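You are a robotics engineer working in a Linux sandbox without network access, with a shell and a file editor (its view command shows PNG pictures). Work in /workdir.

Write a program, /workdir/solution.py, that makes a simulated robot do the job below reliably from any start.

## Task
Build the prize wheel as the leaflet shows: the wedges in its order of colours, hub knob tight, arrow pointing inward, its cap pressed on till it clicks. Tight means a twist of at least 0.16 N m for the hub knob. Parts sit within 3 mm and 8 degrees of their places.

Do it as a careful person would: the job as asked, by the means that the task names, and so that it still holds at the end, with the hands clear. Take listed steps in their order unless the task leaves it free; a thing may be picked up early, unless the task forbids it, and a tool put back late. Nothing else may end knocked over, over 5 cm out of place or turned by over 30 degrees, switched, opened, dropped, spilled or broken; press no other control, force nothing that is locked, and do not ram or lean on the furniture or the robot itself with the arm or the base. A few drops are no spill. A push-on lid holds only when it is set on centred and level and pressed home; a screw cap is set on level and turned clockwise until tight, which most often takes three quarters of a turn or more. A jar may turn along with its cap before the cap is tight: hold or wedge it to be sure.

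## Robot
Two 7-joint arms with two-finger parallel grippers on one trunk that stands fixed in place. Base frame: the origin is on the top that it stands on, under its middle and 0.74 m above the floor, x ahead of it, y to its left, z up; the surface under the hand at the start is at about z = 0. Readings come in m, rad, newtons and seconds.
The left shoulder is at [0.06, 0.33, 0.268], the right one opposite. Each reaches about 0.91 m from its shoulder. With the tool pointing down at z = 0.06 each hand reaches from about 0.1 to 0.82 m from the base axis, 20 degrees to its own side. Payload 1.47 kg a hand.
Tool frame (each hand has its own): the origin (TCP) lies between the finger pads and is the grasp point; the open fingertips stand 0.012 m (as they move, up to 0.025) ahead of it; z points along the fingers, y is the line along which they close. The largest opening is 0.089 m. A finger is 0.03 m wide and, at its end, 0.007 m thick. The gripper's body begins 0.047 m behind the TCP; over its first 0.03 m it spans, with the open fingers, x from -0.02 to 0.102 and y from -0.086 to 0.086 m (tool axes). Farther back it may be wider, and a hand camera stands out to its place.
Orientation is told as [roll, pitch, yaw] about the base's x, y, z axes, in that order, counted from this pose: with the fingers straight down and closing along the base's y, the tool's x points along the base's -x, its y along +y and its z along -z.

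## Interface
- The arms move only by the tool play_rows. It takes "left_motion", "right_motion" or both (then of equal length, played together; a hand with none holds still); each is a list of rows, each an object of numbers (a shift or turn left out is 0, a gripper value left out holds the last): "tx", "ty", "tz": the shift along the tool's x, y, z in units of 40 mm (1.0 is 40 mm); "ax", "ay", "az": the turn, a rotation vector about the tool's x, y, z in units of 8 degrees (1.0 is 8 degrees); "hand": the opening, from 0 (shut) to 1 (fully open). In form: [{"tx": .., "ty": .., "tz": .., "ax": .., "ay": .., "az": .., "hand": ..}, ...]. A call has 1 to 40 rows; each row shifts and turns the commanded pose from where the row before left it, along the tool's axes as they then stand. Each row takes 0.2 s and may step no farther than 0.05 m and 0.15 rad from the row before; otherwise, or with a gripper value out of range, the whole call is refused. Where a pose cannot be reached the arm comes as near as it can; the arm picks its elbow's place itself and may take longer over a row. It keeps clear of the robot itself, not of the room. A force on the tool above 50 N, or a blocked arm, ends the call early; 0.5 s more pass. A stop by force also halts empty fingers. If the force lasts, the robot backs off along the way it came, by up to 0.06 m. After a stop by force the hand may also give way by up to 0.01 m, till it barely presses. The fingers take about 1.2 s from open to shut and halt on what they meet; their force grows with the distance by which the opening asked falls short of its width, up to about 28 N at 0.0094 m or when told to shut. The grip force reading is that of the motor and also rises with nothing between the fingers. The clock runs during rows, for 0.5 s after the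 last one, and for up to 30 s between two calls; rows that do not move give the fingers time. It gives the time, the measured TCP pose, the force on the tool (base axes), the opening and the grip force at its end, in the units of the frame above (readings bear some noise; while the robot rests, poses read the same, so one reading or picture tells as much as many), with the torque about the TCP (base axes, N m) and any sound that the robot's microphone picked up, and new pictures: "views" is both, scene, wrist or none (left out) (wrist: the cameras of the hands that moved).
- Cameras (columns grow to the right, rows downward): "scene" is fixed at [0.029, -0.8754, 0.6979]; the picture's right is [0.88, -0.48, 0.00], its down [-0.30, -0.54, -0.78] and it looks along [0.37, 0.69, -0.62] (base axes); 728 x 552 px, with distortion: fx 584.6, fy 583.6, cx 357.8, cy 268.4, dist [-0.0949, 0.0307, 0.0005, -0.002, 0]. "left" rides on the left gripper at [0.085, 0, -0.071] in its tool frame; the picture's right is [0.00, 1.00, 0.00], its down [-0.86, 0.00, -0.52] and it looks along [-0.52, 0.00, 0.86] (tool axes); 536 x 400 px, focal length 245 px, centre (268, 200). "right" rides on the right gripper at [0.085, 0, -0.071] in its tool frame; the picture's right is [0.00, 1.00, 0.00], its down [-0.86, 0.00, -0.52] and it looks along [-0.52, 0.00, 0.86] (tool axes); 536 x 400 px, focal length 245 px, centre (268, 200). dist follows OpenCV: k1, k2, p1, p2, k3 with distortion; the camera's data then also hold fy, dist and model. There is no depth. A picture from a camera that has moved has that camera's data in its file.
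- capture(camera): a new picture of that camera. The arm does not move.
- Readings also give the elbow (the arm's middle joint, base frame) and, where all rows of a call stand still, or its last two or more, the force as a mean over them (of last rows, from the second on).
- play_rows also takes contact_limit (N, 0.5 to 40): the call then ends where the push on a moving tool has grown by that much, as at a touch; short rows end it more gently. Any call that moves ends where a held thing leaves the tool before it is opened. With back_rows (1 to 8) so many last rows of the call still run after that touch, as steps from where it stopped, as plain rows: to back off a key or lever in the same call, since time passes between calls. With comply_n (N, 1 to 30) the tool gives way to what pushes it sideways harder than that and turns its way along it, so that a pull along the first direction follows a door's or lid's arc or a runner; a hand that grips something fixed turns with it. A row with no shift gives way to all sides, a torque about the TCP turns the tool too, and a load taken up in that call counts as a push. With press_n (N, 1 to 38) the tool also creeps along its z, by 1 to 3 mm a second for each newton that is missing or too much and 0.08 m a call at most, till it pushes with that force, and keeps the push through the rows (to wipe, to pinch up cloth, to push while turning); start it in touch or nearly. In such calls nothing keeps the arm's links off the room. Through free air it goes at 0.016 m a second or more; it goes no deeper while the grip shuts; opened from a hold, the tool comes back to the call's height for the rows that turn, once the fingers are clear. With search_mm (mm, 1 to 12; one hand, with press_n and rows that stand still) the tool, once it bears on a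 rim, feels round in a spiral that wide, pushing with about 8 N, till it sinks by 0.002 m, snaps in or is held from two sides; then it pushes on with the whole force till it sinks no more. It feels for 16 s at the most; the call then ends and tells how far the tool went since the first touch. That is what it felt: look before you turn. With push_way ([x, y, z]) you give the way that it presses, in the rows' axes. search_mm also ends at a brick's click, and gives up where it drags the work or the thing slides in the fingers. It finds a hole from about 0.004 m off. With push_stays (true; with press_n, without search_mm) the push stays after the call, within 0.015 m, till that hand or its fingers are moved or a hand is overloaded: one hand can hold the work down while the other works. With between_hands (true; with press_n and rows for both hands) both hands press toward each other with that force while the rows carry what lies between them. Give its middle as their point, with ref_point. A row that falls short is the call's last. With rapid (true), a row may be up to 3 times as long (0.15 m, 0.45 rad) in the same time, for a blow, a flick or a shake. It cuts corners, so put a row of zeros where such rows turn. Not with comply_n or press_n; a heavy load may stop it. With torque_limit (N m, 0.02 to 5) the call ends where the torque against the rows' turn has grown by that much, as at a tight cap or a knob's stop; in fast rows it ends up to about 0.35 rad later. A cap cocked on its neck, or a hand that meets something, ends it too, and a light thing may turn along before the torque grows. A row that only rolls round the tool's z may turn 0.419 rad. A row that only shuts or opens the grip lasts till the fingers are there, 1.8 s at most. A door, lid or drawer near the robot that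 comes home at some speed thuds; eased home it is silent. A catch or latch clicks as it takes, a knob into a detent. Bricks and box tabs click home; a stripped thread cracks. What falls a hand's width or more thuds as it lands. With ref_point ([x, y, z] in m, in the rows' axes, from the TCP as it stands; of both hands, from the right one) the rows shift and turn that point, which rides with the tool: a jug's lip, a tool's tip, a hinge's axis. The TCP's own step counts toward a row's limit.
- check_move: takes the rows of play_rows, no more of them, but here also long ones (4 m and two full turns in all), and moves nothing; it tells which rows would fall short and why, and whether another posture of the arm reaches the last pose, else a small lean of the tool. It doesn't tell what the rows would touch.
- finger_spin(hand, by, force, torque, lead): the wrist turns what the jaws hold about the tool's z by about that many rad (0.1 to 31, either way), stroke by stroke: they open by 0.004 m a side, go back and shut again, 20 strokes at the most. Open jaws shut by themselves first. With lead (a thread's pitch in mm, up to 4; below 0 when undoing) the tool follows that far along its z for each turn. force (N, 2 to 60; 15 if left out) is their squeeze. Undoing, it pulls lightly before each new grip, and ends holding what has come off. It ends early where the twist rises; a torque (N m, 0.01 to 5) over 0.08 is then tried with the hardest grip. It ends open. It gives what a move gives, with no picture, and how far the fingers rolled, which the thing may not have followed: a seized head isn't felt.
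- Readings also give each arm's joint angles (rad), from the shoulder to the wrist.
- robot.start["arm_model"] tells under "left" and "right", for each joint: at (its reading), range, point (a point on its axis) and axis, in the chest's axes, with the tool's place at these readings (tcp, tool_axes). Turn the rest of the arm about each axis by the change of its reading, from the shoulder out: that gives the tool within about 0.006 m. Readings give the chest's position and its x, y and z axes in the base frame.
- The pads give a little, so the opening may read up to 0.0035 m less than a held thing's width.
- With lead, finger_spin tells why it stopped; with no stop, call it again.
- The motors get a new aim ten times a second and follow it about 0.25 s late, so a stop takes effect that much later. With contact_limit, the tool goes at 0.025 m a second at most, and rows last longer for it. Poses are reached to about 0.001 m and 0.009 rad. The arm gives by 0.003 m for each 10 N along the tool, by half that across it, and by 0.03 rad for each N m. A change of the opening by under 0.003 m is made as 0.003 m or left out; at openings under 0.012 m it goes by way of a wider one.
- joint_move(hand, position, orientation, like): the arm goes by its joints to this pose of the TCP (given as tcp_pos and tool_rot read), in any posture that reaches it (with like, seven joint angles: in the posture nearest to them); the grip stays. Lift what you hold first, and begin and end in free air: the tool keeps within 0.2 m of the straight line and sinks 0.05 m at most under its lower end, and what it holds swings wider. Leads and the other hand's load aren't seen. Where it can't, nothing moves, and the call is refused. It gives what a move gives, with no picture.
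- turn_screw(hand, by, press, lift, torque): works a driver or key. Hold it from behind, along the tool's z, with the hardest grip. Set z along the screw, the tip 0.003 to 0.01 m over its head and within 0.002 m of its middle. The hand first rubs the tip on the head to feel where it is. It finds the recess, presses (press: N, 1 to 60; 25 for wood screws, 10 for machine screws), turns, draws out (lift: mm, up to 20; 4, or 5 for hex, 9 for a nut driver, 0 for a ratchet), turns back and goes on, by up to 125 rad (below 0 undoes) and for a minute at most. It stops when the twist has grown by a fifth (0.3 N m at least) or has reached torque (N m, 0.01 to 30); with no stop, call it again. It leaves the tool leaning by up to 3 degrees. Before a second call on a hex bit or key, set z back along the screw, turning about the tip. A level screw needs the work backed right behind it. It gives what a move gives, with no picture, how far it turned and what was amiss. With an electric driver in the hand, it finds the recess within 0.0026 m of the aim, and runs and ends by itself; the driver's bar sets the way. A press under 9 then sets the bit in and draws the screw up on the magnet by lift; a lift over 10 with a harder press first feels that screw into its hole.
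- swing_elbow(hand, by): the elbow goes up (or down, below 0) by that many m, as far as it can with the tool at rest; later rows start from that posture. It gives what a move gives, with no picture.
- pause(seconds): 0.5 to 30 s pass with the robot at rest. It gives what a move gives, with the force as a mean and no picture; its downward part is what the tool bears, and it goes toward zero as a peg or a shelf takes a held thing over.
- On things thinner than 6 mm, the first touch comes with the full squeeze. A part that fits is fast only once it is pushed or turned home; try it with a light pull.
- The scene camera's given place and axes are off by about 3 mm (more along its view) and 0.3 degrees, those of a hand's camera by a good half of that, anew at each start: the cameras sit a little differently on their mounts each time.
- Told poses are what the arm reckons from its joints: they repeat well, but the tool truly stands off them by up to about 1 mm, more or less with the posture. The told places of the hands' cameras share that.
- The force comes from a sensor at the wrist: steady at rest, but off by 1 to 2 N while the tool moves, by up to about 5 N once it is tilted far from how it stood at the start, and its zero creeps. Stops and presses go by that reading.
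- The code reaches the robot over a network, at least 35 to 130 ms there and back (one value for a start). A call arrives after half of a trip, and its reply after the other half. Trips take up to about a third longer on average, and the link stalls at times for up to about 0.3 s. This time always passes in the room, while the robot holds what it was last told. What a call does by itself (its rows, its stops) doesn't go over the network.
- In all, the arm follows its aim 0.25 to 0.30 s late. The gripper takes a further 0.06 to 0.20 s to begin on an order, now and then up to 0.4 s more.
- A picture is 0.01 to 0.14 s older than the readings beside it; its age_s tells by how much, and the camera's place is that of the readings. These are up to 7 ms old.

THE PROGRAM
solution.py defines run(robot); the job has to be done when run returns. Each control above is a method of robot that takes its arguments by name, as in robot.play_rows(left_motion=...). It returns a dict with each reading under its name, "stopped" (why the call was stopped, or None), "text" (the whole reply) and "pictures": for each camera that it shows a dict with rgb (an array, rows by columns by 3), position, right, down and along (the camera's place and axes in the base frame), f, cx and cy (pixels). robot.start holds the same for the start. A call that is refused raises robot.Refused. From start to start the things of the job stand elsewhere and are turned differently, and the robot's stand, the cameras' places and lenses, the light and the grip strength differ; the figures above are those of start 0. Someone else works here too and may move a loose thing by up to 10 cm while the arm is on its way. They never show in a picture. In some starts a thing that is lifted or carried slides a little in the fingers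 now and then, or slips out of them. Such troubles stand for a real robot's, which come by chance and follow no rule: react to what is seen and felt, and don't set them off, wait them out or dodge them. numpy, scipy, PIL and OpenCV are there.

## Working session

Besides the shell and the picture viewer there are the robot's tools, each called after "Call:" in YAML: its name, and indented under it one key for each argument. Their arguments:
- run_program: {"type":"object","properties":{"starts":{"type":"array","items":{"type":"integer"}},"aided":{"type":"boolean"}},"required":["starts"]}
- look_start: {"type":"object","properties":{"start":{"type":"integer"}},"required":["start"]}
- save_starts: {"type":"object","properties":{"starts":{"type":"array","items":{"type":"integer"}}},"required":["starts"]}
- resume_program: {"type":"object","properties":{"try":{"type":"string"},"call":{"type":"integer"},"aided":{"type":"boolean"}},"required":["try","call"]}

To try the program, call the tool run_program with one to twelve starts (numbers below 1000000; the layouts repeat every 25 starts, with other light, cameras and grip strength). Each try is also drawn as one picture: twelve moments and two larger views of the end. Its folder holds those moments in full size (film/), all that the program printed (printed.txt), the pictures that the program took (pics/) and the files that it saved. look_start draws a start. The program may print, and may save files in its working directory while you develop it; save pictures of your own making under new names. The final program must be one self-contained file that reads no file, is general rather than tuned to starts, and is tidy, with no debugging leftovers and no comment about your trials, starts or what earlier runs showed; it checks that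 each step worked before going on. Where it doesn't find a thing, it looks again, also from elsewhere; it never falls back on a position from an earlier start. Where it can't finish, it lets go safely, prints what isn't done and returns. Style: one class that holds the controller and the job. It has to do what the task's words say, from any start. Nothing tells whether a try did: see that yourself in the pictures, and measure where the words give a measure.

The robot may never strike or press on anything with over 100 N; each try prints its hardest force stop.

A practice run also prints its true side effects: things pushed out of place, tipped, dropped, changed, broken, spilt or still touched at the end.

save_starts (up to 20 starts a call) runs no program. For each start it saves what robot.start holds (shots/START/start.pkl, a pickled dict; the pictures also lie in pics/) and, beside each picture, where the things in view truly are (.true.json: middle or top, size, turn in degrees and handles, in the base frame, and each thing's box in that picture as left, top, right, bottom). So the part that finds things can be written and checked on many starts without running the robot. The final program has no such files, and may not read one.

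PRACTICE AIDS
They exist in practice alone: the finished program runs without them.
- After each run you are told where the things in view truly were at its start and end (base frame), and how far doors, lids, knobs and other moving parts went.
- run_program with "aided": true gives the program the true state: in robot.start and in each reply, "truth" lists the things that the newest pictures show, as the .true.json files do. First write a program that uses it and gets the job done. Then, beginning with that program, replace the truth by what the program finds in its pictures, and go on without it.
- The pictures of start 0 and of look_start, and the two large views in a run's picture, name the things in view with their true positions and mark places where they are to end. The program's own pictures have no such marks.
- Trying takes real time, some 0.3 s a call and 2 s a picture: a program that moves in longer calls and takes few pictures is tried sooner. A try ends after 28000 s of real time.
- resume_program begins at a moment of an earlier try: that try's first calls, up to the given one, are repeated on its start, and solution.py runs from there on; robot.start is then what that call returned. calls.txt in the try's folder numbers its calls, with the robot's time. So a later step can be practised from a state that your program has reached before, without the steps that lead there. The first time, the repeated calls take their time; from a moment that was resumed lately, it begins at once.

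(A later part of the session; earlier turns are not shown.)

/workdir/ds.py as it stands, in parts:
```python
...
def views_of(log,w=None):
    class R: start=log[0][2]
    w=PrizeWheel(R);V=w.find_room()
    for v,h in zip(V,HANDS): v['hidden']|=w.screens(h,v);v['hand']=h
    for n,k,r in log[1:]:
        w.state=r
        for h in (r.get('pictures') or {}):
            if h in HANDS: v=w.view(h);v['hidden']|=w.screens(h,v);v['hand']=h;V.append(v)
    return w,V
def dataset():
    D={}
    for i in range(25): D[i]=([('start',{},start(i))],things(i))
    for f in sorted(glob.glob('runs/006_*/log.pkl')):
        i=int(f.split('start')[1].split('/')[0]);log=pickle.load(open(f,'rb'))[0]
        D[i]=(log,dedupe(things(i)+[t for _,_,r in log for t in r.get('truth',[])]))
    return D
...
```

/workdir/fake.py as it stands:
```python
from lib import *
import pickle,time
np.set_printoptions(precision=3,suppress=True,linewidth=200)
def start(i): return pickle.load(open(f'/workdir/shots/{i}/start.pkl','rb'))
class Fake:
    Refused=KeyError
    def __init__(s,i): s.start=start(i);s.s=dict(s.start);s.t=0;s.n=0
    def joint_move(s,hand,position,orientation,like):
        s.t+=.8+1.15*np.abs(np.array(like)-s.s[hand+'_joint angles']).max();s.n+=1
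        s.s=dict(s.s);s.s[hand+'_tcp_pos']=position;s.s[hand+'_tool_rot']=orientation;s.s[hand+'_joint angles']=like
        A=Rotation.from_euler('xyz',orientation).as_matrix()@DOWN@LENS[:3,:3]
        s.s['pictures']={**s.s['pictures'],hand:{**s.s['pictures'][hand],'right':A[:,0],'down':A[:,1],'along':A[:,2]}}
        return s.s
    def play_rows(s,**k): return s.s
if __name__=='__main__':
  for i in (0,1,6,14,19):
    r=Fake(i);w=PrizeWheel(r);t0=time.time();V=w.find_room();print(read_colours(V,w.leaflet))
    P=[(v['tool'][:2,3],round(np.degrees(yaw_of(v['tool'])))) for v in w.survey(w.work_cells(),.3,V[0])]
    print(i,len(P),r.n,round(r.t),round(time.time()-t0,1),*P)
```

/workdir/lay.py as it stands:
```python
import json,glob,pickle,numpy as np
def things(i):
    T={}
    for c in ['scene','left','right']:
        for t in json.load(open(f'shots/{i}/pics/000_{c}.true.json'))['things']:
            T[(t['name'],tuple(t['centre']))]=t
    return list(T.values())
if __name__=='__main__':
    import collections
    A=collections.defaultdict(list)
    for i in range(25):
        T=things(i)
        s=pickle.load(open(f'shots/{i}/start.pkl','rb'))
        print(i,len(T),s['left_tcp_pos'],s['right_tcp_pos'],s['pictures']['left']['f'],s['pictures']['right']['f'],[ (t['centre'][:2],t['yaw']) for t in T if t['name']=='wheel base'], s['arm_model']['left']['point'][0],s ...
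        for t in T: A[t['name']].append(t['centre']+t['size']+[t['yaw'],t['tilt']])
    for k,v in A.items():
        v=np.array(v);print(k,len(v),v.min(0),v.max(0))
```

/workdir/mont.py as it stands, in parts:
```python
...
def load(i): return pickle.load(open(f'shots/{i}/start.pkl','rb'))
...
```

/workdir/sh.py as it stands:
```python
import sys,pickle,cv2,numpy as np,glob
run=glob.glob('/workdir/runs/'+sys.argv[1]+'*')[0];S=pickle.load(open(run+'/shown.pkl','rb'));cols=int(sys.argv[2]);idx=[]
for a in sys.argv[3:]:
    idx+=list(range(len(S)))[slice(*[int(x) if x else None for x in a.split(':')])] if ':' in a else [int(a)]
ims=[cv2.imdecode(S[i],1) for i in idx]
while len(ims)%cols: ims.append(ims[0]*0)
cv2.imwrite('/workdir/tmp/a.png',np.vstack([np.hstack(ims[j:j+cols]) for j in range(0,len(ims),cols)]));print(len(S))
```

```bash
cd /workdir && for r in runs/012*; do echo $r; tail -n +3 $r/out.txt | grep -vE "seen|width" | cut -c1-170 | head -60; done
```

```text
runs/012_start0
t=23.0 bearing right 3.01 [ 0.33  0.09 -0.24  2.64  0.05  0.41 -1.13] [ 0.66  0.26  0.02  2.3  -0.01  0.57 -1.48] lean 0.0
   at grasp 0.78 [ 421.2 -301.3   -1.2    0.    -0.     0. ] [ 0.6  0.1 -0.3 -2.   2.   1.5]
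   settle 0 [0.3  0.48 0.3 ]
   in hand 0.69 [ 0.3 -0.   0.1 -0.3  0.1 -0. ] 0.71 [ -0.2  -1.2  -0.9 -23.7   2.2   0. ]
   work base 0.91 [ 1.   0.3 -0.5 -0.5  0.9  3. ]
   in hand 0.75 [ 0.  -0.1  0.  -0.2  0.1 -0. ] 0.76 [ -0.5  -1.1  -0.9 -20.3   7.3  -0. ]
   work base 0.94 [-0.  -0.1  0.1  0.1  0.9 -0.1]
   settle 3 [-0.11 -0.67  0.24]
   lower 50.0 [ 0.6 -0.5 50.   1.8 -2.5 -4.2] [1.6, 2.2, -0.4] [0.0, -0.02, 0.01] stopped in row 9 (right hand): the force on the tool changed []
   in hand 0.75 [ 0.  -0.1  0.  -0.1  0.1 -0. ] 0.74 [ -0.5  -1.1  -1.  -22.5   3.1   0. ]
   push 36.5 [2. 1.] [-5.8, -4.7, 22.6] [-0.2, 0.25, 0.0]  []
   push 7.9 [1.6 1. ] [-3.5, -2.9, 22.2] [-0.13, 0.14, 0.0]  []
   push 2.5 [2.3 1.6] [0.2, -0.3, 1.0] [-0.02, -0.01, 0.0]  the force on the tool changed by as muc []
   work base 0.87 [-0.4 -0.1 -0.1 -1.6  0.2 -0.1]
   result 0.81 [  0.8   0.    1.4 -37.    3.2   0.9]
t=64.4 disc right 1.17 [-0.02  0.48 -0.08  1.99  0.06  0.68 -1.48] [ 0.78  0.21 -0.11  2.3   0.04  0.64 -1.13] lean 0.0
   at grasp 0.81 [ 589.6 -381.4   -0.3    0.     0.  -193.7] [-0.4  0.2 -0.2 -0.  -2.  -0.5]
   settle 0 [ 0.11 -0.4   0.22]
   in hand 0.85 [-0.2  0.4  0.5  0.4 -0.7  0. ] 0.83 [-0.3  0.4  0.5  0.6 -0.6 -0.2]
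   in hand 0.82 [ 0.   0.  -0.   0.3 -0.   0.2] 0.82 [ 0.   0.  -0.   0.7 -0.2  0.3]
   settle 3 [ 0.72  0.6  -0.68]
   lower 41.1 [ 0.7  0.5 41.1 -3.7  0.2  5.7] [0.1, 0.3, -2.1] [-0.04, 0.02, 0.0] stopped in row 7 (right hand): the force on the tool changed []
   in hand 0.77 [-0.  -0.1 -0.2 -1.7  0.3 -0.3] 0.85 [-0.  -0.2  0.  -8.5  0.7 -0.4]
   push 15.6 [-0.3 -0.2] [0.1, 0.2, -0.1] [-0.02, 0.03, 0.0]  []
   push 2.8 [1.7 0.7] [-0.5, 0.1, 0.9] [-0.04, 0.01, 0.0]  the force on the tool changed by as muc []
   work base 0.99 [-0.3 -0.1  0.  -0.3  0.3 -0.1]
   result 0.57 [ 0.6  0.4  1.9 -2.5  0.8 74.7]
t=103.5 red left 2.01 [-0.96 -0.01  0.51  2.73  0.02  0.43  0.96] [ 0.59  0.34  0.05  2.1  -0.03  0.71 -1.48] lean 0.0
   at grasp 0.91 [  363.9   476.7    -2.4     0.     -0.  -1709.1] [-0.   0.  -2.1 -3.   6.  -4.1]
   settle 3 [ 0.33 -0.34  0.05]
   in hand 0.86 [ -0.3   0.8  -0.1   0.1  -0.1 -29.8] 0.81 [ -0.2   1.    0.7  40.7 -42.  -31.9]
   work base 0.59 [-0.8  0.8  0.2 -0.2  1.7 -1.5]
   work disc 0.71 [  0.2   0.    0.   -0.2  -0.3 146.1]
   in hand 0.82 [ 0.3  0.1 -0.   0.  -0.   5.2] 0.89 [  0.5  -0.2   0.9 -37.5 -69.7   2.9]
   work base 0.6 [ 0.2 -0.2  0.4  0.9 -1.3 -0.7]
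   work disc 0.7 [ 0.1 -0.1 -0.   0.1  0.6  0.5]
   settle 2 [ 0.06 -0.02  0.38]
   lower 0.4 [-0.2  0.   0.4 -2.4 -0.3 -1.9] [0.1, 0.2, 0.7] [-0.02, -0.02, 0.01] stopped in row 5 (left hand): the force on the tool changed  []
   in hand 0.94 [-0.   0.1 -0.  -0.  -0.1 -0.5] 0.94 [  0.    0.1   0.2  -1.2 -12.   -1.1]
   work base 0.66 [ 0.2 -0.4 -0.7  1.9 -1.9  3.2]
   work disc 0.67 [-0.5  0.   0.1 -0.1 -0.3 -8.2]
   result 0.8 [ -1.4   0.7   4.1  58.3 -18.1  -9.2]
t=136.1 purple left 2.06 [ 0.09  0.31  0.04  2.28 -0.02  0.56  0.52] [ 0.7   0.48 -0.04  1.87  0.02  0.79 -1.75] lean 0.0
   at grasp 0.84 [ 516.   268.2   -0.4    0.    -0.  3120. ] [-0.3 -0.1 -0.2 -2.  -2.  -0.5]
   settle 0 [-0.37  0.    0.18]
   in hand 0.85 [-0.4  0.1  0.   0.   0.  -1.9] 0.81 [-0.5  0.7 -1.7  0.8  0.6 -2.3]
   work base 0.71 [-0.3  0.   0.4 -0.8 -0.5 -1.3]
   work disc 0.67 [-0.1  0.   0.   0.5 -0.3  2.4]
   in hand 0.86 [-0.1 -0.1  0.   0.   0.1  1.2] 0.89 [-0.1  0.2 -0.9 20.  53.3 16.6]
   work base 0.68 [ 0.3  0.1  0.1 -1.3  1.1 -0.1]
   work disc 0.64 [-0.   0.1  0.1  0.2 -0.3  0.3]
   settle 3 [-0.93 -0.12 -0.6 ]
   lower -1.7 [ 0.5 -0.1 -1.7  7.6 -2.6  2.3] [0.2, 0.0, 0.0] [-0.01, -0.07, 0.03] stopped in row 4 (left hand): the force on the tool changed  []
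   in hand 0.4 [0.4 0.2 0.1 0.1 0.  7.6] 0.45 [  0.8   0.5   0.2  40.3 -17.9   3.8]
   work base 0.65 [-0.5 -0.   0.9 -0.8  0.4 -1.7]
   work disc 0.74 [-0.3 -0.6  0.8 -0.9 -0.7  9.6]
   result 0.89 [  0.4   1.5   2.2  26.9 -61.6  -3.2]
t=165.4 yellow left 3.19 [-1.24 -0.33  0.07  2.99  0.24  0.82  0.26] [ 0.99  0.63 -0.15  1.65 -0.33  0.92 -1.31] lean -0.35
   at grasp 0.88 [  152.5   480.3     0.7     0.      0.  -2692.5] [ 0.6 -0.   0.2  5.9  6.   2.4]
   settle 1 [-0.26  0.43  0.59]
runs/012_start3
t=18.4 bearing right 3.34 [-0.45 -0.26 -0.08  3.03 -0.06  0.37  1.48] [ 0.87  0.45  0.04  2.02 -0.03  0.68  0.52] lean 0.0
   at grasp 0.78 [ 276.5 -451.8   -1.1   -0.    -0.    -0. ] [ 0.4 -0.4 -0.6  2.   7.   7.1]
   settle 1 [ 0.06  0.56 -0.54]
   in hand 0.67 [ 0.1  0.3 -0.1 -0.1  0.1  0. ] 0.81 [ 0.3  0.6 -0.5  5.5 25.7 -0. ]
   work base 0.88 [ 0.4 -1.7 -0.4 -1.9  1.5  2.5]
   in hand 0.68 [-0.1 -0.2  0.   0.3 -0.1 -0. ] 0.74 [ 0.2  0.6 -0.8 26.2 -6.8  0. ]
   work base 0.86 [-0.   0.1 -0.  -1.4  0.5  0. ]
   settle 3 [ 0.38  0.04 -0.1 ]
   lower 49.7 [ 0.1 -0.2 49.7  6.4 -2.4 -1.6] [1.7, 2.4, -4.1] [0.01, -0.04, 0.01] stopped in row 9 (right hand): the force on the tool changed []
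   in hand 0.66 [ 0.3  0.7  0.  -0.1  0.1  0. ] 0.81 [ 0.4  0.9 -0.3 36.7 -3.8  0. ]
   push 39.9 [1.  2.7] [-6.5, -7.2, 25.9] [-0.29, 0.24, 0.0]  []
   push 10.8 [1.5 2.5] [-4.2, -3.4, 25.9] [-0.18, 0.2, 0.04]  []
   push 2.5 [1.7 2. ] [-0.4, -1.2, 2.0] [-0.01, 0.01, 0.0]  the force on the tool changed by as muc []
   work base 0.86 [-0.3  0.2 -0.1 -0.2 -0.3 -0.8]
   result 0.76 [ -0.2  -0.4   0.5  25.3 -10.9  -1.8]
t=59.6 disc right 1.13 [ 0.23  0.16  0.1   2.48 -0.03  0.5   0.17] [ 0.96  0.4  -0.04  2.01  0.03  0.73  0.09] lean 0.0
   at grasp 0.79 [ 443.3 -199.6   -0.6    0.     0.   174.8] [-0.4 -0.2 -0.5 -2.  -2.  -2.8]
   settle 0 [-0.41  0.13  0.55]
   in hand 0.73 [-0.1  0.2  0.1  0.6  1.6 -0.4] 0.76 [-0.1  0.2  0.2  0.8  3.7 -0.3]
   in hand 0.75 [-0. -0. -0. -0.  0. -0.] 0.75 [-0.  -0.  -0.  -0.   0.  -0.1]
   settle 3 [-0.34 -0.35  0.57]
   lower 2.5 [ 0.3 -0.3  2.5 -3.8  0.3 -1.8] [0.1, -0.1, -1.7] [0.02, 0.01, -0.01] stopped in row 20 (right hand): the force on the tool change []
   in hand 0.79 [0.1 0.  0.1 0.3 1.1 0.2] 0.79 [0.  0.  0.1 0.3 3.6 0.3]
   push 2.6 [1.  0.2] [-0.4, -0.7, 2.1] [-0.05, 0.02, -0.01]  the force on the tool changed by as muc []
   work base 0.96 [ 0.5  0.3 -0.  -0.4 -0.1 -0.1]
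   result 0.78 [ 0.7 -0.7  2.1 -1.5  1.5  7.1]
t=96.4 red left 1.88 [-0.55  0.16  0.08  2.51 -0.03  0.48 -1.48] [ 0.62  0.12 -0.17  2.41  0.04  0.61  0.44] lean 0.0
   at grasp 0.86 [ 419.   507.3    0.3   -0.     0.  -255.8] [ 0.4 -0.6 -0.1  4.   4.   2.4]
   settle 2 [-0.22  0.74 -0.08]
   in hand 0.83 [ 0.   0.4 -0.  -0.1  0.   2.5] 0.91 [  0.9   0.    1.4  -8.2 -40.7   2.5]
   work base 0.71 [ 0.8 -0.   0.7 -0.2 -0.6 -3. ]
   work disc 0.67 [ 0.2 -0.3  0.2 -0.5 -0.  40.4]
   in hand 0.86 [ 0.1 -0.2  0.   0.1  0.  -9.5] 0.87 [  0.3  -0.3   0.3   9.8 -12.2  -9.8]
   work base 0.55 [ 0.2 -0.1  0.3  0.4 -0.1  2.6]
   work disc 0.67 [  0.1   0.1   0.2  -0.1  -0.2 -45.5]
   settle 0 [-0.04  0.07  0.31]
   lower 2.1 [ 0.2 -0.1  2.1 -2.1 -2.1  0.3] [0.2, -0.4, 0.7] [0.05, 0.03, 0.0] stopped in row 5 (left hand): the force on the tool changed  []
   in hand 0.68 [-0.5  0.4 -0.1 -0.1 -0.1 -3.3] 0.79 [ -1.1   0.5  -0.9 -11.3  20.5  -3.2]
   work base 0.68 [ 0.3 -0.5  0.1 -1.1  2.   2.5]
   work disc 0.72 [-0.1 -0.2  0.1  0.  -0.3 -0.1]
   result 0.9 [-0.6  1.9  0.1 13.5 23.1 11.4]
t=124.3 purple right 3.14 [1.25 0.49 0.1  2.04 0.55 0.49 1.66] [ 0.78  0.87  0.02  1.18 -0.01  1.45  0.  ] lean -0.35
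   at grasp 0.79 [  147.8   222.5    -0.2     0.     -0.  -1577.3] [-0.1  0.7 -0.4 -1.1  1.  -3.1]
   settle 0 [-0.47 -0.46  0.38]
   in hand 0.66 [ 0.3 -0.1  0.1 -0.1  0.3  4.7] 0.71 [ 0.9  0.3  0.9 -5.9 -3.6  4.1]
   work base 0.6 [-1.5 -0.6 -0.1 -0.5 -1.3  9.2]
   work disc 0.64 [ 0.1 -0.3  0.   0.3 -0.1  4.7]
   in hand 0.67 [ 0.1 -0.   0.  -0.   0.3  0.2] 0.72 [  2.2   0.9   2.6 -19.6 -21.4   3.9]
   work base 0.62 [ 0.4 -0.3 -0.1  1.  -1.1  1.4]
   work disc 0.63 [ 0.2 -0.2  0.2 -0.7 -0.6  0.4]
   settle 2 [-0.02 -0.14  0.2 ]
   lower 6.5 [ 1.   0.1  6.5  0.4 -6.3 -3.9] [0.9, 0.6, 0.2] [0.02, -0.07, -0.02] stopped in row 4 (right hand): the force on the tool changed []
   in hand 0.53 [ 1.1  0.6 -0.  -0.   0.   3.8] 0.72 [  3.2   1.2   2.7 -52.5   4.    3. ]
   work base 0.64 [-0.3  0.1  0.2  0.1 -0.8  2.5]
   work disc 0.66 [ 0.1 -0.2 -0.1  0.1 -0.3  2.8]
   result 0.88 [ -2.6  -1.9  -1.  -38.4  25.   -3. ]
t=154.3 yellow left 2.12 [-0.71 -0.33  0.27  3.04  0.2   0.43  0.17] [ 0.69  0.3  -0.02  2.15  0.01  0.69  2.27] lean 0.0
   at grasp 0.83 [  272.5   447.1     0.2     0.     -0.  -1539.6] [-0.4 -0.   0.4 -1.   2.  -6. ]
   settle 1 [-0.3  -0.3  -0.38]
   in hand 0.7 [ 0.5  0.1 -0.1 -0.1 -0.1  1.4] 0.73 [  0.2   0.4   0.6  14.5 -27.7  15. ]
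```

```bash
cd /workdir && for r in runs/012*; do echo $r; tail -n +3 $r/out.txt | grep -E "^t=|lower|result|push|STOP" | tail -n +11| sed 's/stopped in row.*//; s/\[[^]]*\] \[[^]]*\] lean/lean/' | cut -c1-120 ; done; python3 -c "
import pickle
for r in ('0','3'): print(len(pickle.load(open('runs/012_start'+r+'/shown.pkl','rb'))))"; python3 sh.py 012_start0 7 -35:
```

```text
runs/012_start0
   result 0.57 [ 0.6  0.4  1.9 -2.5  0.8 74.7]
t=103.5 red left 2.01 lean 0.0
   lower 0.4 [-0.2  0.   0.4 -2.4 -0.3 -1.9] [0.1, 0.2, 0.7] [-0.02, -0.02, 0.01] 
   result 0.8 [ -1.4   0.7   4.1  58.3 -18.1  -9.2]
t=136.1 purple left 2.06 lean 0.0
   lower -1.7 [ 0.5 -0.1 -1.7  7.6 -2.6  2.3] [0.2, 0.0, 0.0] [-0.01, -0.07, 0.03] 
   result 0.89 [  0.4   1.5   2.2  26.9 -61.6  -3.2]
t=165.4 yellow left 3.19 lean -0.35
   lower 2.6 [ 0.8  0.5  2.6 -1.7 -5.8  3.4] [0.1, 1.0, -0.9] [-0.04, -0.04, -0.04] 
   result 0.85 [-1.1 -2.   4.4 58.7 10.4  8.1]
t=199.4 teal right 1.72 lean 0.0
   lower -1.3 [ 0.   0.8 -1.3 -1.6 -3.5  2.3] [0.5, 0.0, 0.3] [0.0, 0.05, -0.02] 
   result 0.47 [-0.7  0.6  3.   5.1 -7.6  3.7]
t=230.8 red right 1.92 lean 0.0
   lower -1.0 [-0.5 -0.5 -1.  -0.6 -0.4  1.7] [0.3, -0.6, 1.2] [0.01, 0.09, -0.03] 
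   result 0.46 [-0.2 -0.9  2.9 38.9 -5.7  8.3]
t=258.9 purple left 1.72 lean 0.0
   lower 3.7 [-0.   0.2  3.7 -5.7 -4.7  0.6] [0.3, 0.3, 1.0] [-0.04, 0.01, 0.0] 
   result 0.6 [  -1.9    3.     6.7 -104.7  -47.2   35.6]
t=288.6 yellow right 2.37 lean -0.2
   lower 6.0 [ 1.  -0.5  6.  -2.  -3.7 -1.1] [0.1, 0.7, 1.2] [0.06, -0.03, 0.06] 
   result 0.59 [ -1.3  -2.3   0.4   0.8 -47.4 -25.5]
t=321.6 teal left 1.77 lean 0.0
   lower 7.7 [ 0.6 -0.6  7.7 -1.7  2.6  9.8] [0.3, 0.4, 0.4] [-0.08, -0.03, 0.01] 
   result 0.48 [  -0.8   -0.6    1.1 -107.1  -67.8   -8.8]
t=350.4 ring left 3.23 lean -0.2
   lower 10.9 [-0.5 -0.8 10.9 -4.7 -2.7 -0. ] [0.1, -1.8, 0.7] [0.01, -0.05, 0.0] 
   push 15.2 [ 2.1 -1. ] [0.5, 0.1, 3.2] [-0.07, -0.04, -0.01] the force on the tool changed by as much []
runs/012_start3
t=96.4 red left 1.88 lean 0.0
   lower 2.1 [ 0.2 -0.1  2.1 -2.1 -2.1  0.3] [0.2, -0.4, 0.7] [0.05, 0.03, 0.0] 
   result 0.9 [-0.6  1.9  0.1 13.5 23.1 11.4]
t=124.3 purple right 3.14 lean -0.35
   lower 6.5 [ 1.   0.1  6.5  0.4 -6.3 -3.9] [0.9, 0.6, 0.2] [0.02, -0.07, -0.02] 
   result 0.88 [ -2.6  -1.9  -1.  -38.4  25.   -3. ]
t=154.3 yellow left 2.12 lean 0.0
   lower 0.4 [-0.3  0.3  0.4 -0.3 -7.8  2.8] [0.2, 0.8, -0.1] [-0.1, 0.03, 0.01] 
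   result 0.78 [  0.6  -0.5   0.4 -47.8 -40.1   7.2]
t=185.7 teal left 1.91 lean 0.0
   lower 1.1 [ 0.7  0.1  1.1  7.4 -0.8  1.9] [0.4, 0.6, 0.4] [-0.07, 0.02, -0.01] 
   result 0.76 [  1.4  -0.8   0.4 -50.9 -13.6  -0.3]
t=214.2 red left 2.07 lean 0.0
   lower 7.0 [ 0.2  1.7  7.   8.   5.7 -5.7] [0.7, -0.5, 0.0] [-0.15, -0.03, -0.08] 
   result 0.76 [ 1.9  2.5  5.3 30.2 23.9 23.5]
t=243.3 purple left 2.66 lean -0.2
   lower -0.2 [-0.3  0.5 -0.2 -4.3  1.2 -3.8] [-0.8, 1.3, 0.4] [-0.13, -0.03, 0.0] 
   result 0.85 [  0.   -2.6  -2.6 -91.4 -23.1   2.1]
t=277.0 yellow right 1.91 lean 0.0
   lower 1.1 [ 0.2 -0.8  1.1  5.  -2.2  0.7] [-0.3, 1.3, 0.9] [0.01, 0.02, 0.04] 
   result 0.85 [  0.4  -0.2  -0.   12.5 -43.2 -23.8]
t=311.7 teal right 1.87 lean 0.0
   lower -1.4 [ 0.6  0.2 -1.4  3.2 -0.8  1.1] [-0.1, -0.1, 1.2] [-0.03, 0.0, 0.0] 
   result 0.81 [  1.4  -0.   -0.3 -33.5   8.4  -2.9]
t=339.5 ring right 3.65 lean -0.2
   lower 2.7 [ 1.2 -0.2  2.7  1.9 -2.9  0.8] [0.2, 0.3, 0.9] [0.0, 0.01, 0.0] 
   push 4.3 [3.5 2.6] [0.0, 0.0, 1.0] [-0.01, 0.0, 0.0]  the force on the tool changed by as muc []
99
99
99
```

View /workdir/tmp/a.png

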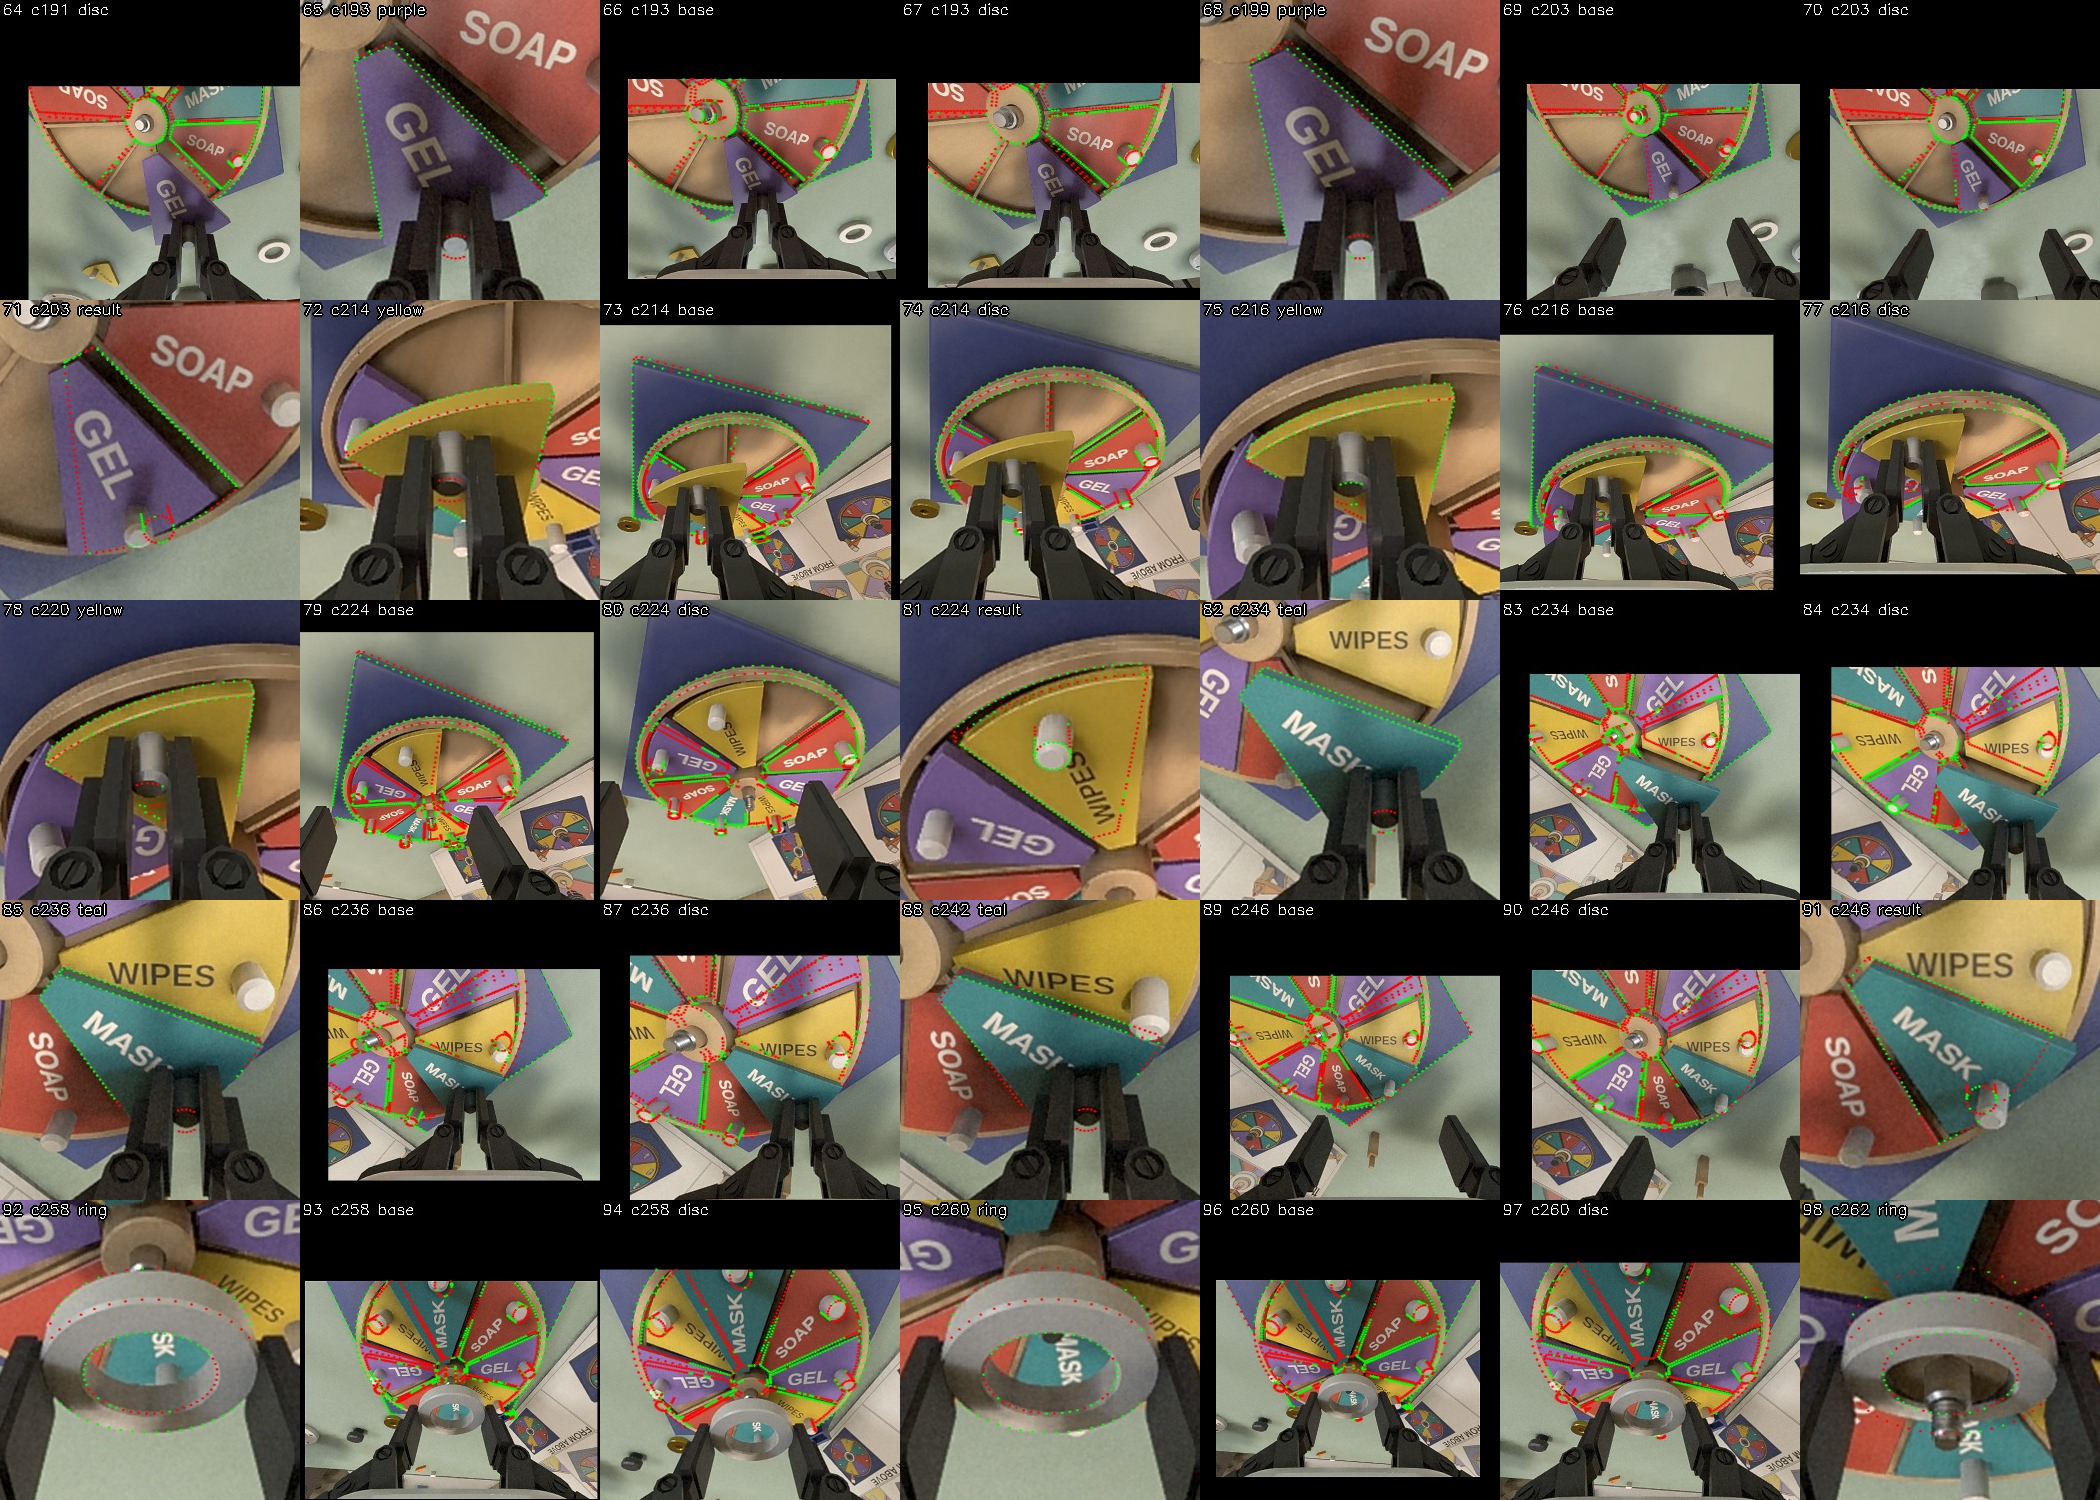

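```bash
cd /workdir && cat ds.py && cat > pv.py <<'EOF'
import sys,pickle,cv2,numpy as np,glob
# pv.py RUN cols scale x0,y0,x1,y1 calls...
run=glob.glob('/workdir/runs/'+sys.argv[1]+'*')[0];L=pickle.load(open(run+'/log.pkl','rb'))
if len(sys.argv)==2:
    print([(i,list(r['pictures'])[0][0]) for i,(n,k,r) in enumerate(L) if r and r.get('pictures')]);sys.exit()
cols=int(sys.argv[2]);sc=float(sys.argv[3]);x0,y0,x1,y1=map(int,sys.argv[4].split(','));ims=[]
for c in sys.argv[5:]:
    P=L[int(c)][2]['pictures'];im=[p for k,p in P.items() if k!='scene'][0]['rgb'][y0:y1,x0:x1,::-1]
    im=cv2.resize((255*(im/255.)**.75).astype(np.uint8),None,fx=sc,fy=sc,interpolation=cv2.INTER_CUBIC);cv2.putText(im,c,(2,14),0,.5,(255,255,255),1);ims.append(im)
while len(ims)%cols: ims.append(ims[0]*0)
cv2.imwrite('/workdir/tmp/a.png',np.vstack([np.hstack(ims[j:j+cols]) for j in range(0,len(ims),cols)]))
EOF
python3 pv.py 012_start3; ls runs/012_start3
```

```text
from fake import *
from lay import things
import glob
NAME={'wheel base':'base','thrust bearing':'bearing','wheel disc':'disc','keeper ring':'ring','brass spacer':'spacer','pointer post':'post','pointer arrow':'arrow','hub knob':'knob','pointer cap':'cap',**{c+' wedge':c for c in WEDGES}}
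def tpose(t):
    k=NAME.get(t['name'],t['name']);T=frame([*t['centre'][:2],t['foot_top_z'][0]],np.radians(t['yaw']))
    if k in WEDGES: T=T@frame([.0878-.0605,0,0])
    if k=='arrow': T=T@frame([.02,0,0],np.pi)
    return k,T
def dedupe(L): return list({(t['name'],tuple(t['centre'])):t for t in L}.values())
def views_of(log,w=None):
    class R: start=log[0][2]
    w=PrizeWheel(R);V=w.find_room()
    for v,h in zip(V,HANDS): v['hidden']|=w.screens(h,v);v['hand']=h
    for n,k,r in log[1:]:
        w.state=r
        for h in (r.get('pictures') or {}):
            if h in HANDS: v=w.view(h);v['hidden']|=w.screens(h,v);v['hand']=h;V.append(v)
    return w,V
def dataset():
    D={}
    for i in range(25): D[i]=([('start',{},start(i))],things(i))
    for f in sorted(glob.glob('runs/006_*/log.pkl')):
        i=int(f.split('start')[1].split('/')[0]);log=pickle.load(open(f,'rb'))[0]
        D[i]=(log,dedupe(things(i)+[t for _,_,r in log for t in r.get('truth',[])]))
    return D
def sheet(ims,cols,out='/workdir/tmp/a.png'):
    H=max(i.shape[0] for i in ims);W=max(i.shape[1] for i in ims)
    ims=[cv2.copyMakeBorder(i,0,H-i.shape[0],0,W-i.shape[1],0) for i in ims]
    while len(ims)%cols: ims.append(ims[0]*0)
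    cv2.imwrite(out,np.vstack([np.hstack(ims[j:j+cols]) for j in range(0,len(ims),cols)]))
def overlay(v,model,T,px=200,text='',size=None,dots=True):
    e=visible_edges(model,T,v)
    if len(e)==0: return np.zeros((px,px,3),np.uint8)
    uv,n=edge_normals(v,T,e);c=(uv.min(0)+uv.max(0))/2;size=size or int(np.ptp(uv,axis=0).max()*1.3+14);sc=px/size
    M=np.array([[sc,0,px/2-c[0]*sc],[0,sc,px/2-c[1]*sc]])
    im=cv2.warpAffine((255*(v['rgb'][:,:,::-1]/255.)**.75).astype(np.uint8),M,(px,px),flags=cv2.INTER_CUBIC)
    o,s=trace(v,uv,n,2)
    for p,oo,ss in list(zip(uv,o,s))[::2 if px<300 else 1]*dots:
        q=M@[*p,1];cv2.circle(im,(int(q[0]*16),int(q[1]*16)),12,(0,255,0) if abs(oo)<.9 and ss>FAINT_EDGE else (0,0,255),-1,cv2.LINE_AA,4)
    for k,t in enumerate(text.split('\n')): cv2.putText(im,t,(2,12+13*k),0,.42,(0,0,0),3);cv2.putText(im,t,(2,12+13*k),0,.42,(255,255,255),1)
    return im
if __name__=='__main__':
    D=dataset();out={}
    for i,(log,tr) in D.items():
        w,V=views_of(log);tr=[tpose(t) for t in tr];out[i]=(w.leaflet,V,tr)
        if len(log)>1: print(i,len(V),[(k,apply(inv(w.leaflet),T[:3,3])[:2].round(2).tolist()) for k,T in tr if k not in SHAPES],[k for k in SHAPES if k not in dict(tr)],[(inv(LENS)@w.lens[h])[:3,3]*1e3 for h in HANDS])
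    pickle.dump(out,open('tmp/ds.pkl','wb'))
    import collections
    S=collections.defaultdict(list)
    for i,(L,V,tr) in out.items():
        for k,T in tr:
            if k not in SHAPES: continue
            for v in V:
                if in_sight(v,T[None,:3,3],.6)[0]:
                    m=cv2.erode(silhouette(SHAPES[k][0],T,v),np.ones((3,3),np.uint8))>0
                    if m.sum()<10: continue
                    a=np.radians(v['hue'][m]);s=v['saturation'][m];c=np.median(np.c_[s*np.cos(a),s*np.sin(a)],0)
                    S[k].append((wrap(np.arctan2(c[1],c[0])-.9)*57.3+51.6,norm(c),np.median(v['light'][m]),np.median(v['off table'][m]),colour_mask(v,SHAPES[k][1])[m].mean()))
    for k,a in S.items():
        a=np.array(a);print(k,len(a),*[n+str(np.percentile(a[:,j],[0,5,50,95,100]).round(2 if j else 0).tolist()) for j,n in enumerate(['hue','sat','L','off','frac'])])
def vec(T): return np.r_[T[:3,3],Rotation.from_matrix(T[:3,:3]).as_rotvec()]*1e3
def dimfit(build,d0,sets,free=(1,1,0,0,0,0),iters=(3,2,2,2),prior=.2):
    """sets: [(T,views)] sharing dimensions"""
    keys=list(d0);d=np.array([d0[k] for k in keys],float);free=np.array(free,float);Ts=[T for T,_ in sets];n=len(sets)
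    B=lambda d:build(**{k:x*1e-3 for k,x in zip(keys,d)})
    flat=lambda M: np.vstack([e for e,_ in M])
    for reach in iters:
        M=B(d);A=flat(M);Ms=[flat(B(d+u*1e-4)) for u in np.eye(len(d))]
        k=0;Mi=[]
        for e,c in M: Mi.append((np.c_[e,np.arange(k,k+len(e))],c));k+=len(e)
        rows=[]
        for j,(T,(_,views)) in enumerate(zip(Ts,sets)):
          for v in views:
            e=visible_edges(Mi,T,v)
            if len(e)==0: continue
            idx=e[:,12].astype(int);uv,nn=edge_normals(v,T,e);o,s=trace(v,uv,nn,reach);J=np.zeros((len(e),6*n+len(d)))
            J[:,6*j:6*j+6]=np.transpose([((project(v,apply(nudged(T,u*1e-5),e[:,:3]))-uv)*nn).sum(1)/1e-2*(f>0) for u,f in zip(np.eye(6),free)])
            J[:,6*n:]=np.transpose([((project(v,apply(T,m[idx,:3]))-uv)*nn).sum(1)/1e-4 if len(m)==len(A) else uv[:,0]*0 for m in Ms])
            rows.append(np.c_[J,o,s])
        rows=np.vstack(rows);J,o,s=rows[:,:-2],rows[:,-2],rows[:,-1];st=np.zeros(J.shape[1])
        for sc in np.array([1,.6,.4,.3,.25])*reach:
            w=np.clip((s-2)/6,0,1)/(1+((o-J@st)/sc)**2)**2
            st=np.linalg.solve((J.T*w)@J+np.diag(np.r_[[1e-3,1e-3,.2,1e-3,1e-3,1e-4]*n,[prior]*len(d)]),(J.T*w)@o)
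        Ts=[nudged(T,st[6*j:6*j+6]*1e-3) for j,T in enumerate(Ts)];d=d+st[6*n:]
    r=o-J@st
    print({k:round(float(x),2) for k,x in zip(keys,d)},'sup',np.mean((abs(r)<.9)&(s>2)).round(2),'rms',np.sqrt((w*r*r).sum()/w.sum()).round(2))
    return B(d),Ts
[(0, 's'), (2, 'l'), (4, 'r'), (6, 'l'), (8, 'r'), (10, 'r'), (13, 'r'), (18, 'r'), (20, 'r'), (26, 'r'), (31, 'r'), (32, 'r'), (33, 'r'), (36, 'r'), (38, 'r'), (41, 'r'), (45, 'r'), (47, 'r'), (53, 'r'), (58, 'r'), (61, 'r'), (63, 'l'), (66, 'l'), (73, 'l'), (75, 'l'), (77, 'l'), (81, 'l'), (84, 'r'), (87, 'r'), (92, 'r'), (94, 'r'), (98, 'r'), (102, 'r'), (104, 'l'), (107, 'l'), (114, 'l'), (116, 'l'), (122, 'l'), (126, 'l'), (128, 'l'), (131, 'l'), (136, 'l'), (138, 'l'), (144, 'l'), (148, 'l'), (150, 'l'), (153, 'l'), (159, 'l'), (161, 'l'), (164, 'l'), (168, 'l'), (171, 'l'), (174, 'l'), (181, 'l'), (183, 'l'), (188, 'l'), (192, 'l'), (196, 'r'), (199, 'r'), (205, 'r'), (207, 'r'), (213, 'r'), (217, 'r'), (219, 'r'), (222, 'r'), (227, 'r'), (229, 'r'), (234, 'r'), (238, 'r'), (240, 'r'), (243, 'r'), (247, 'r'), (249, 'r'), (252, 'r'), (257, 'r')]
calls.txt
film
film.png
log.pkl
out.txt
pics
printed.txt
self102.pkl
self126.pkl
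self148.pkl
self168.pkl
self192.pkl
self217.pkl
self238.pkl
self36.pkl
self61.pkl
self81.pkl
shown.pkl
solution.py
```

```bash
cd /workdir && python3 pv.py 012_start3 3 1.75 80,0,456,330 75 116 138 234 243 249
```

```text
(no output)
```

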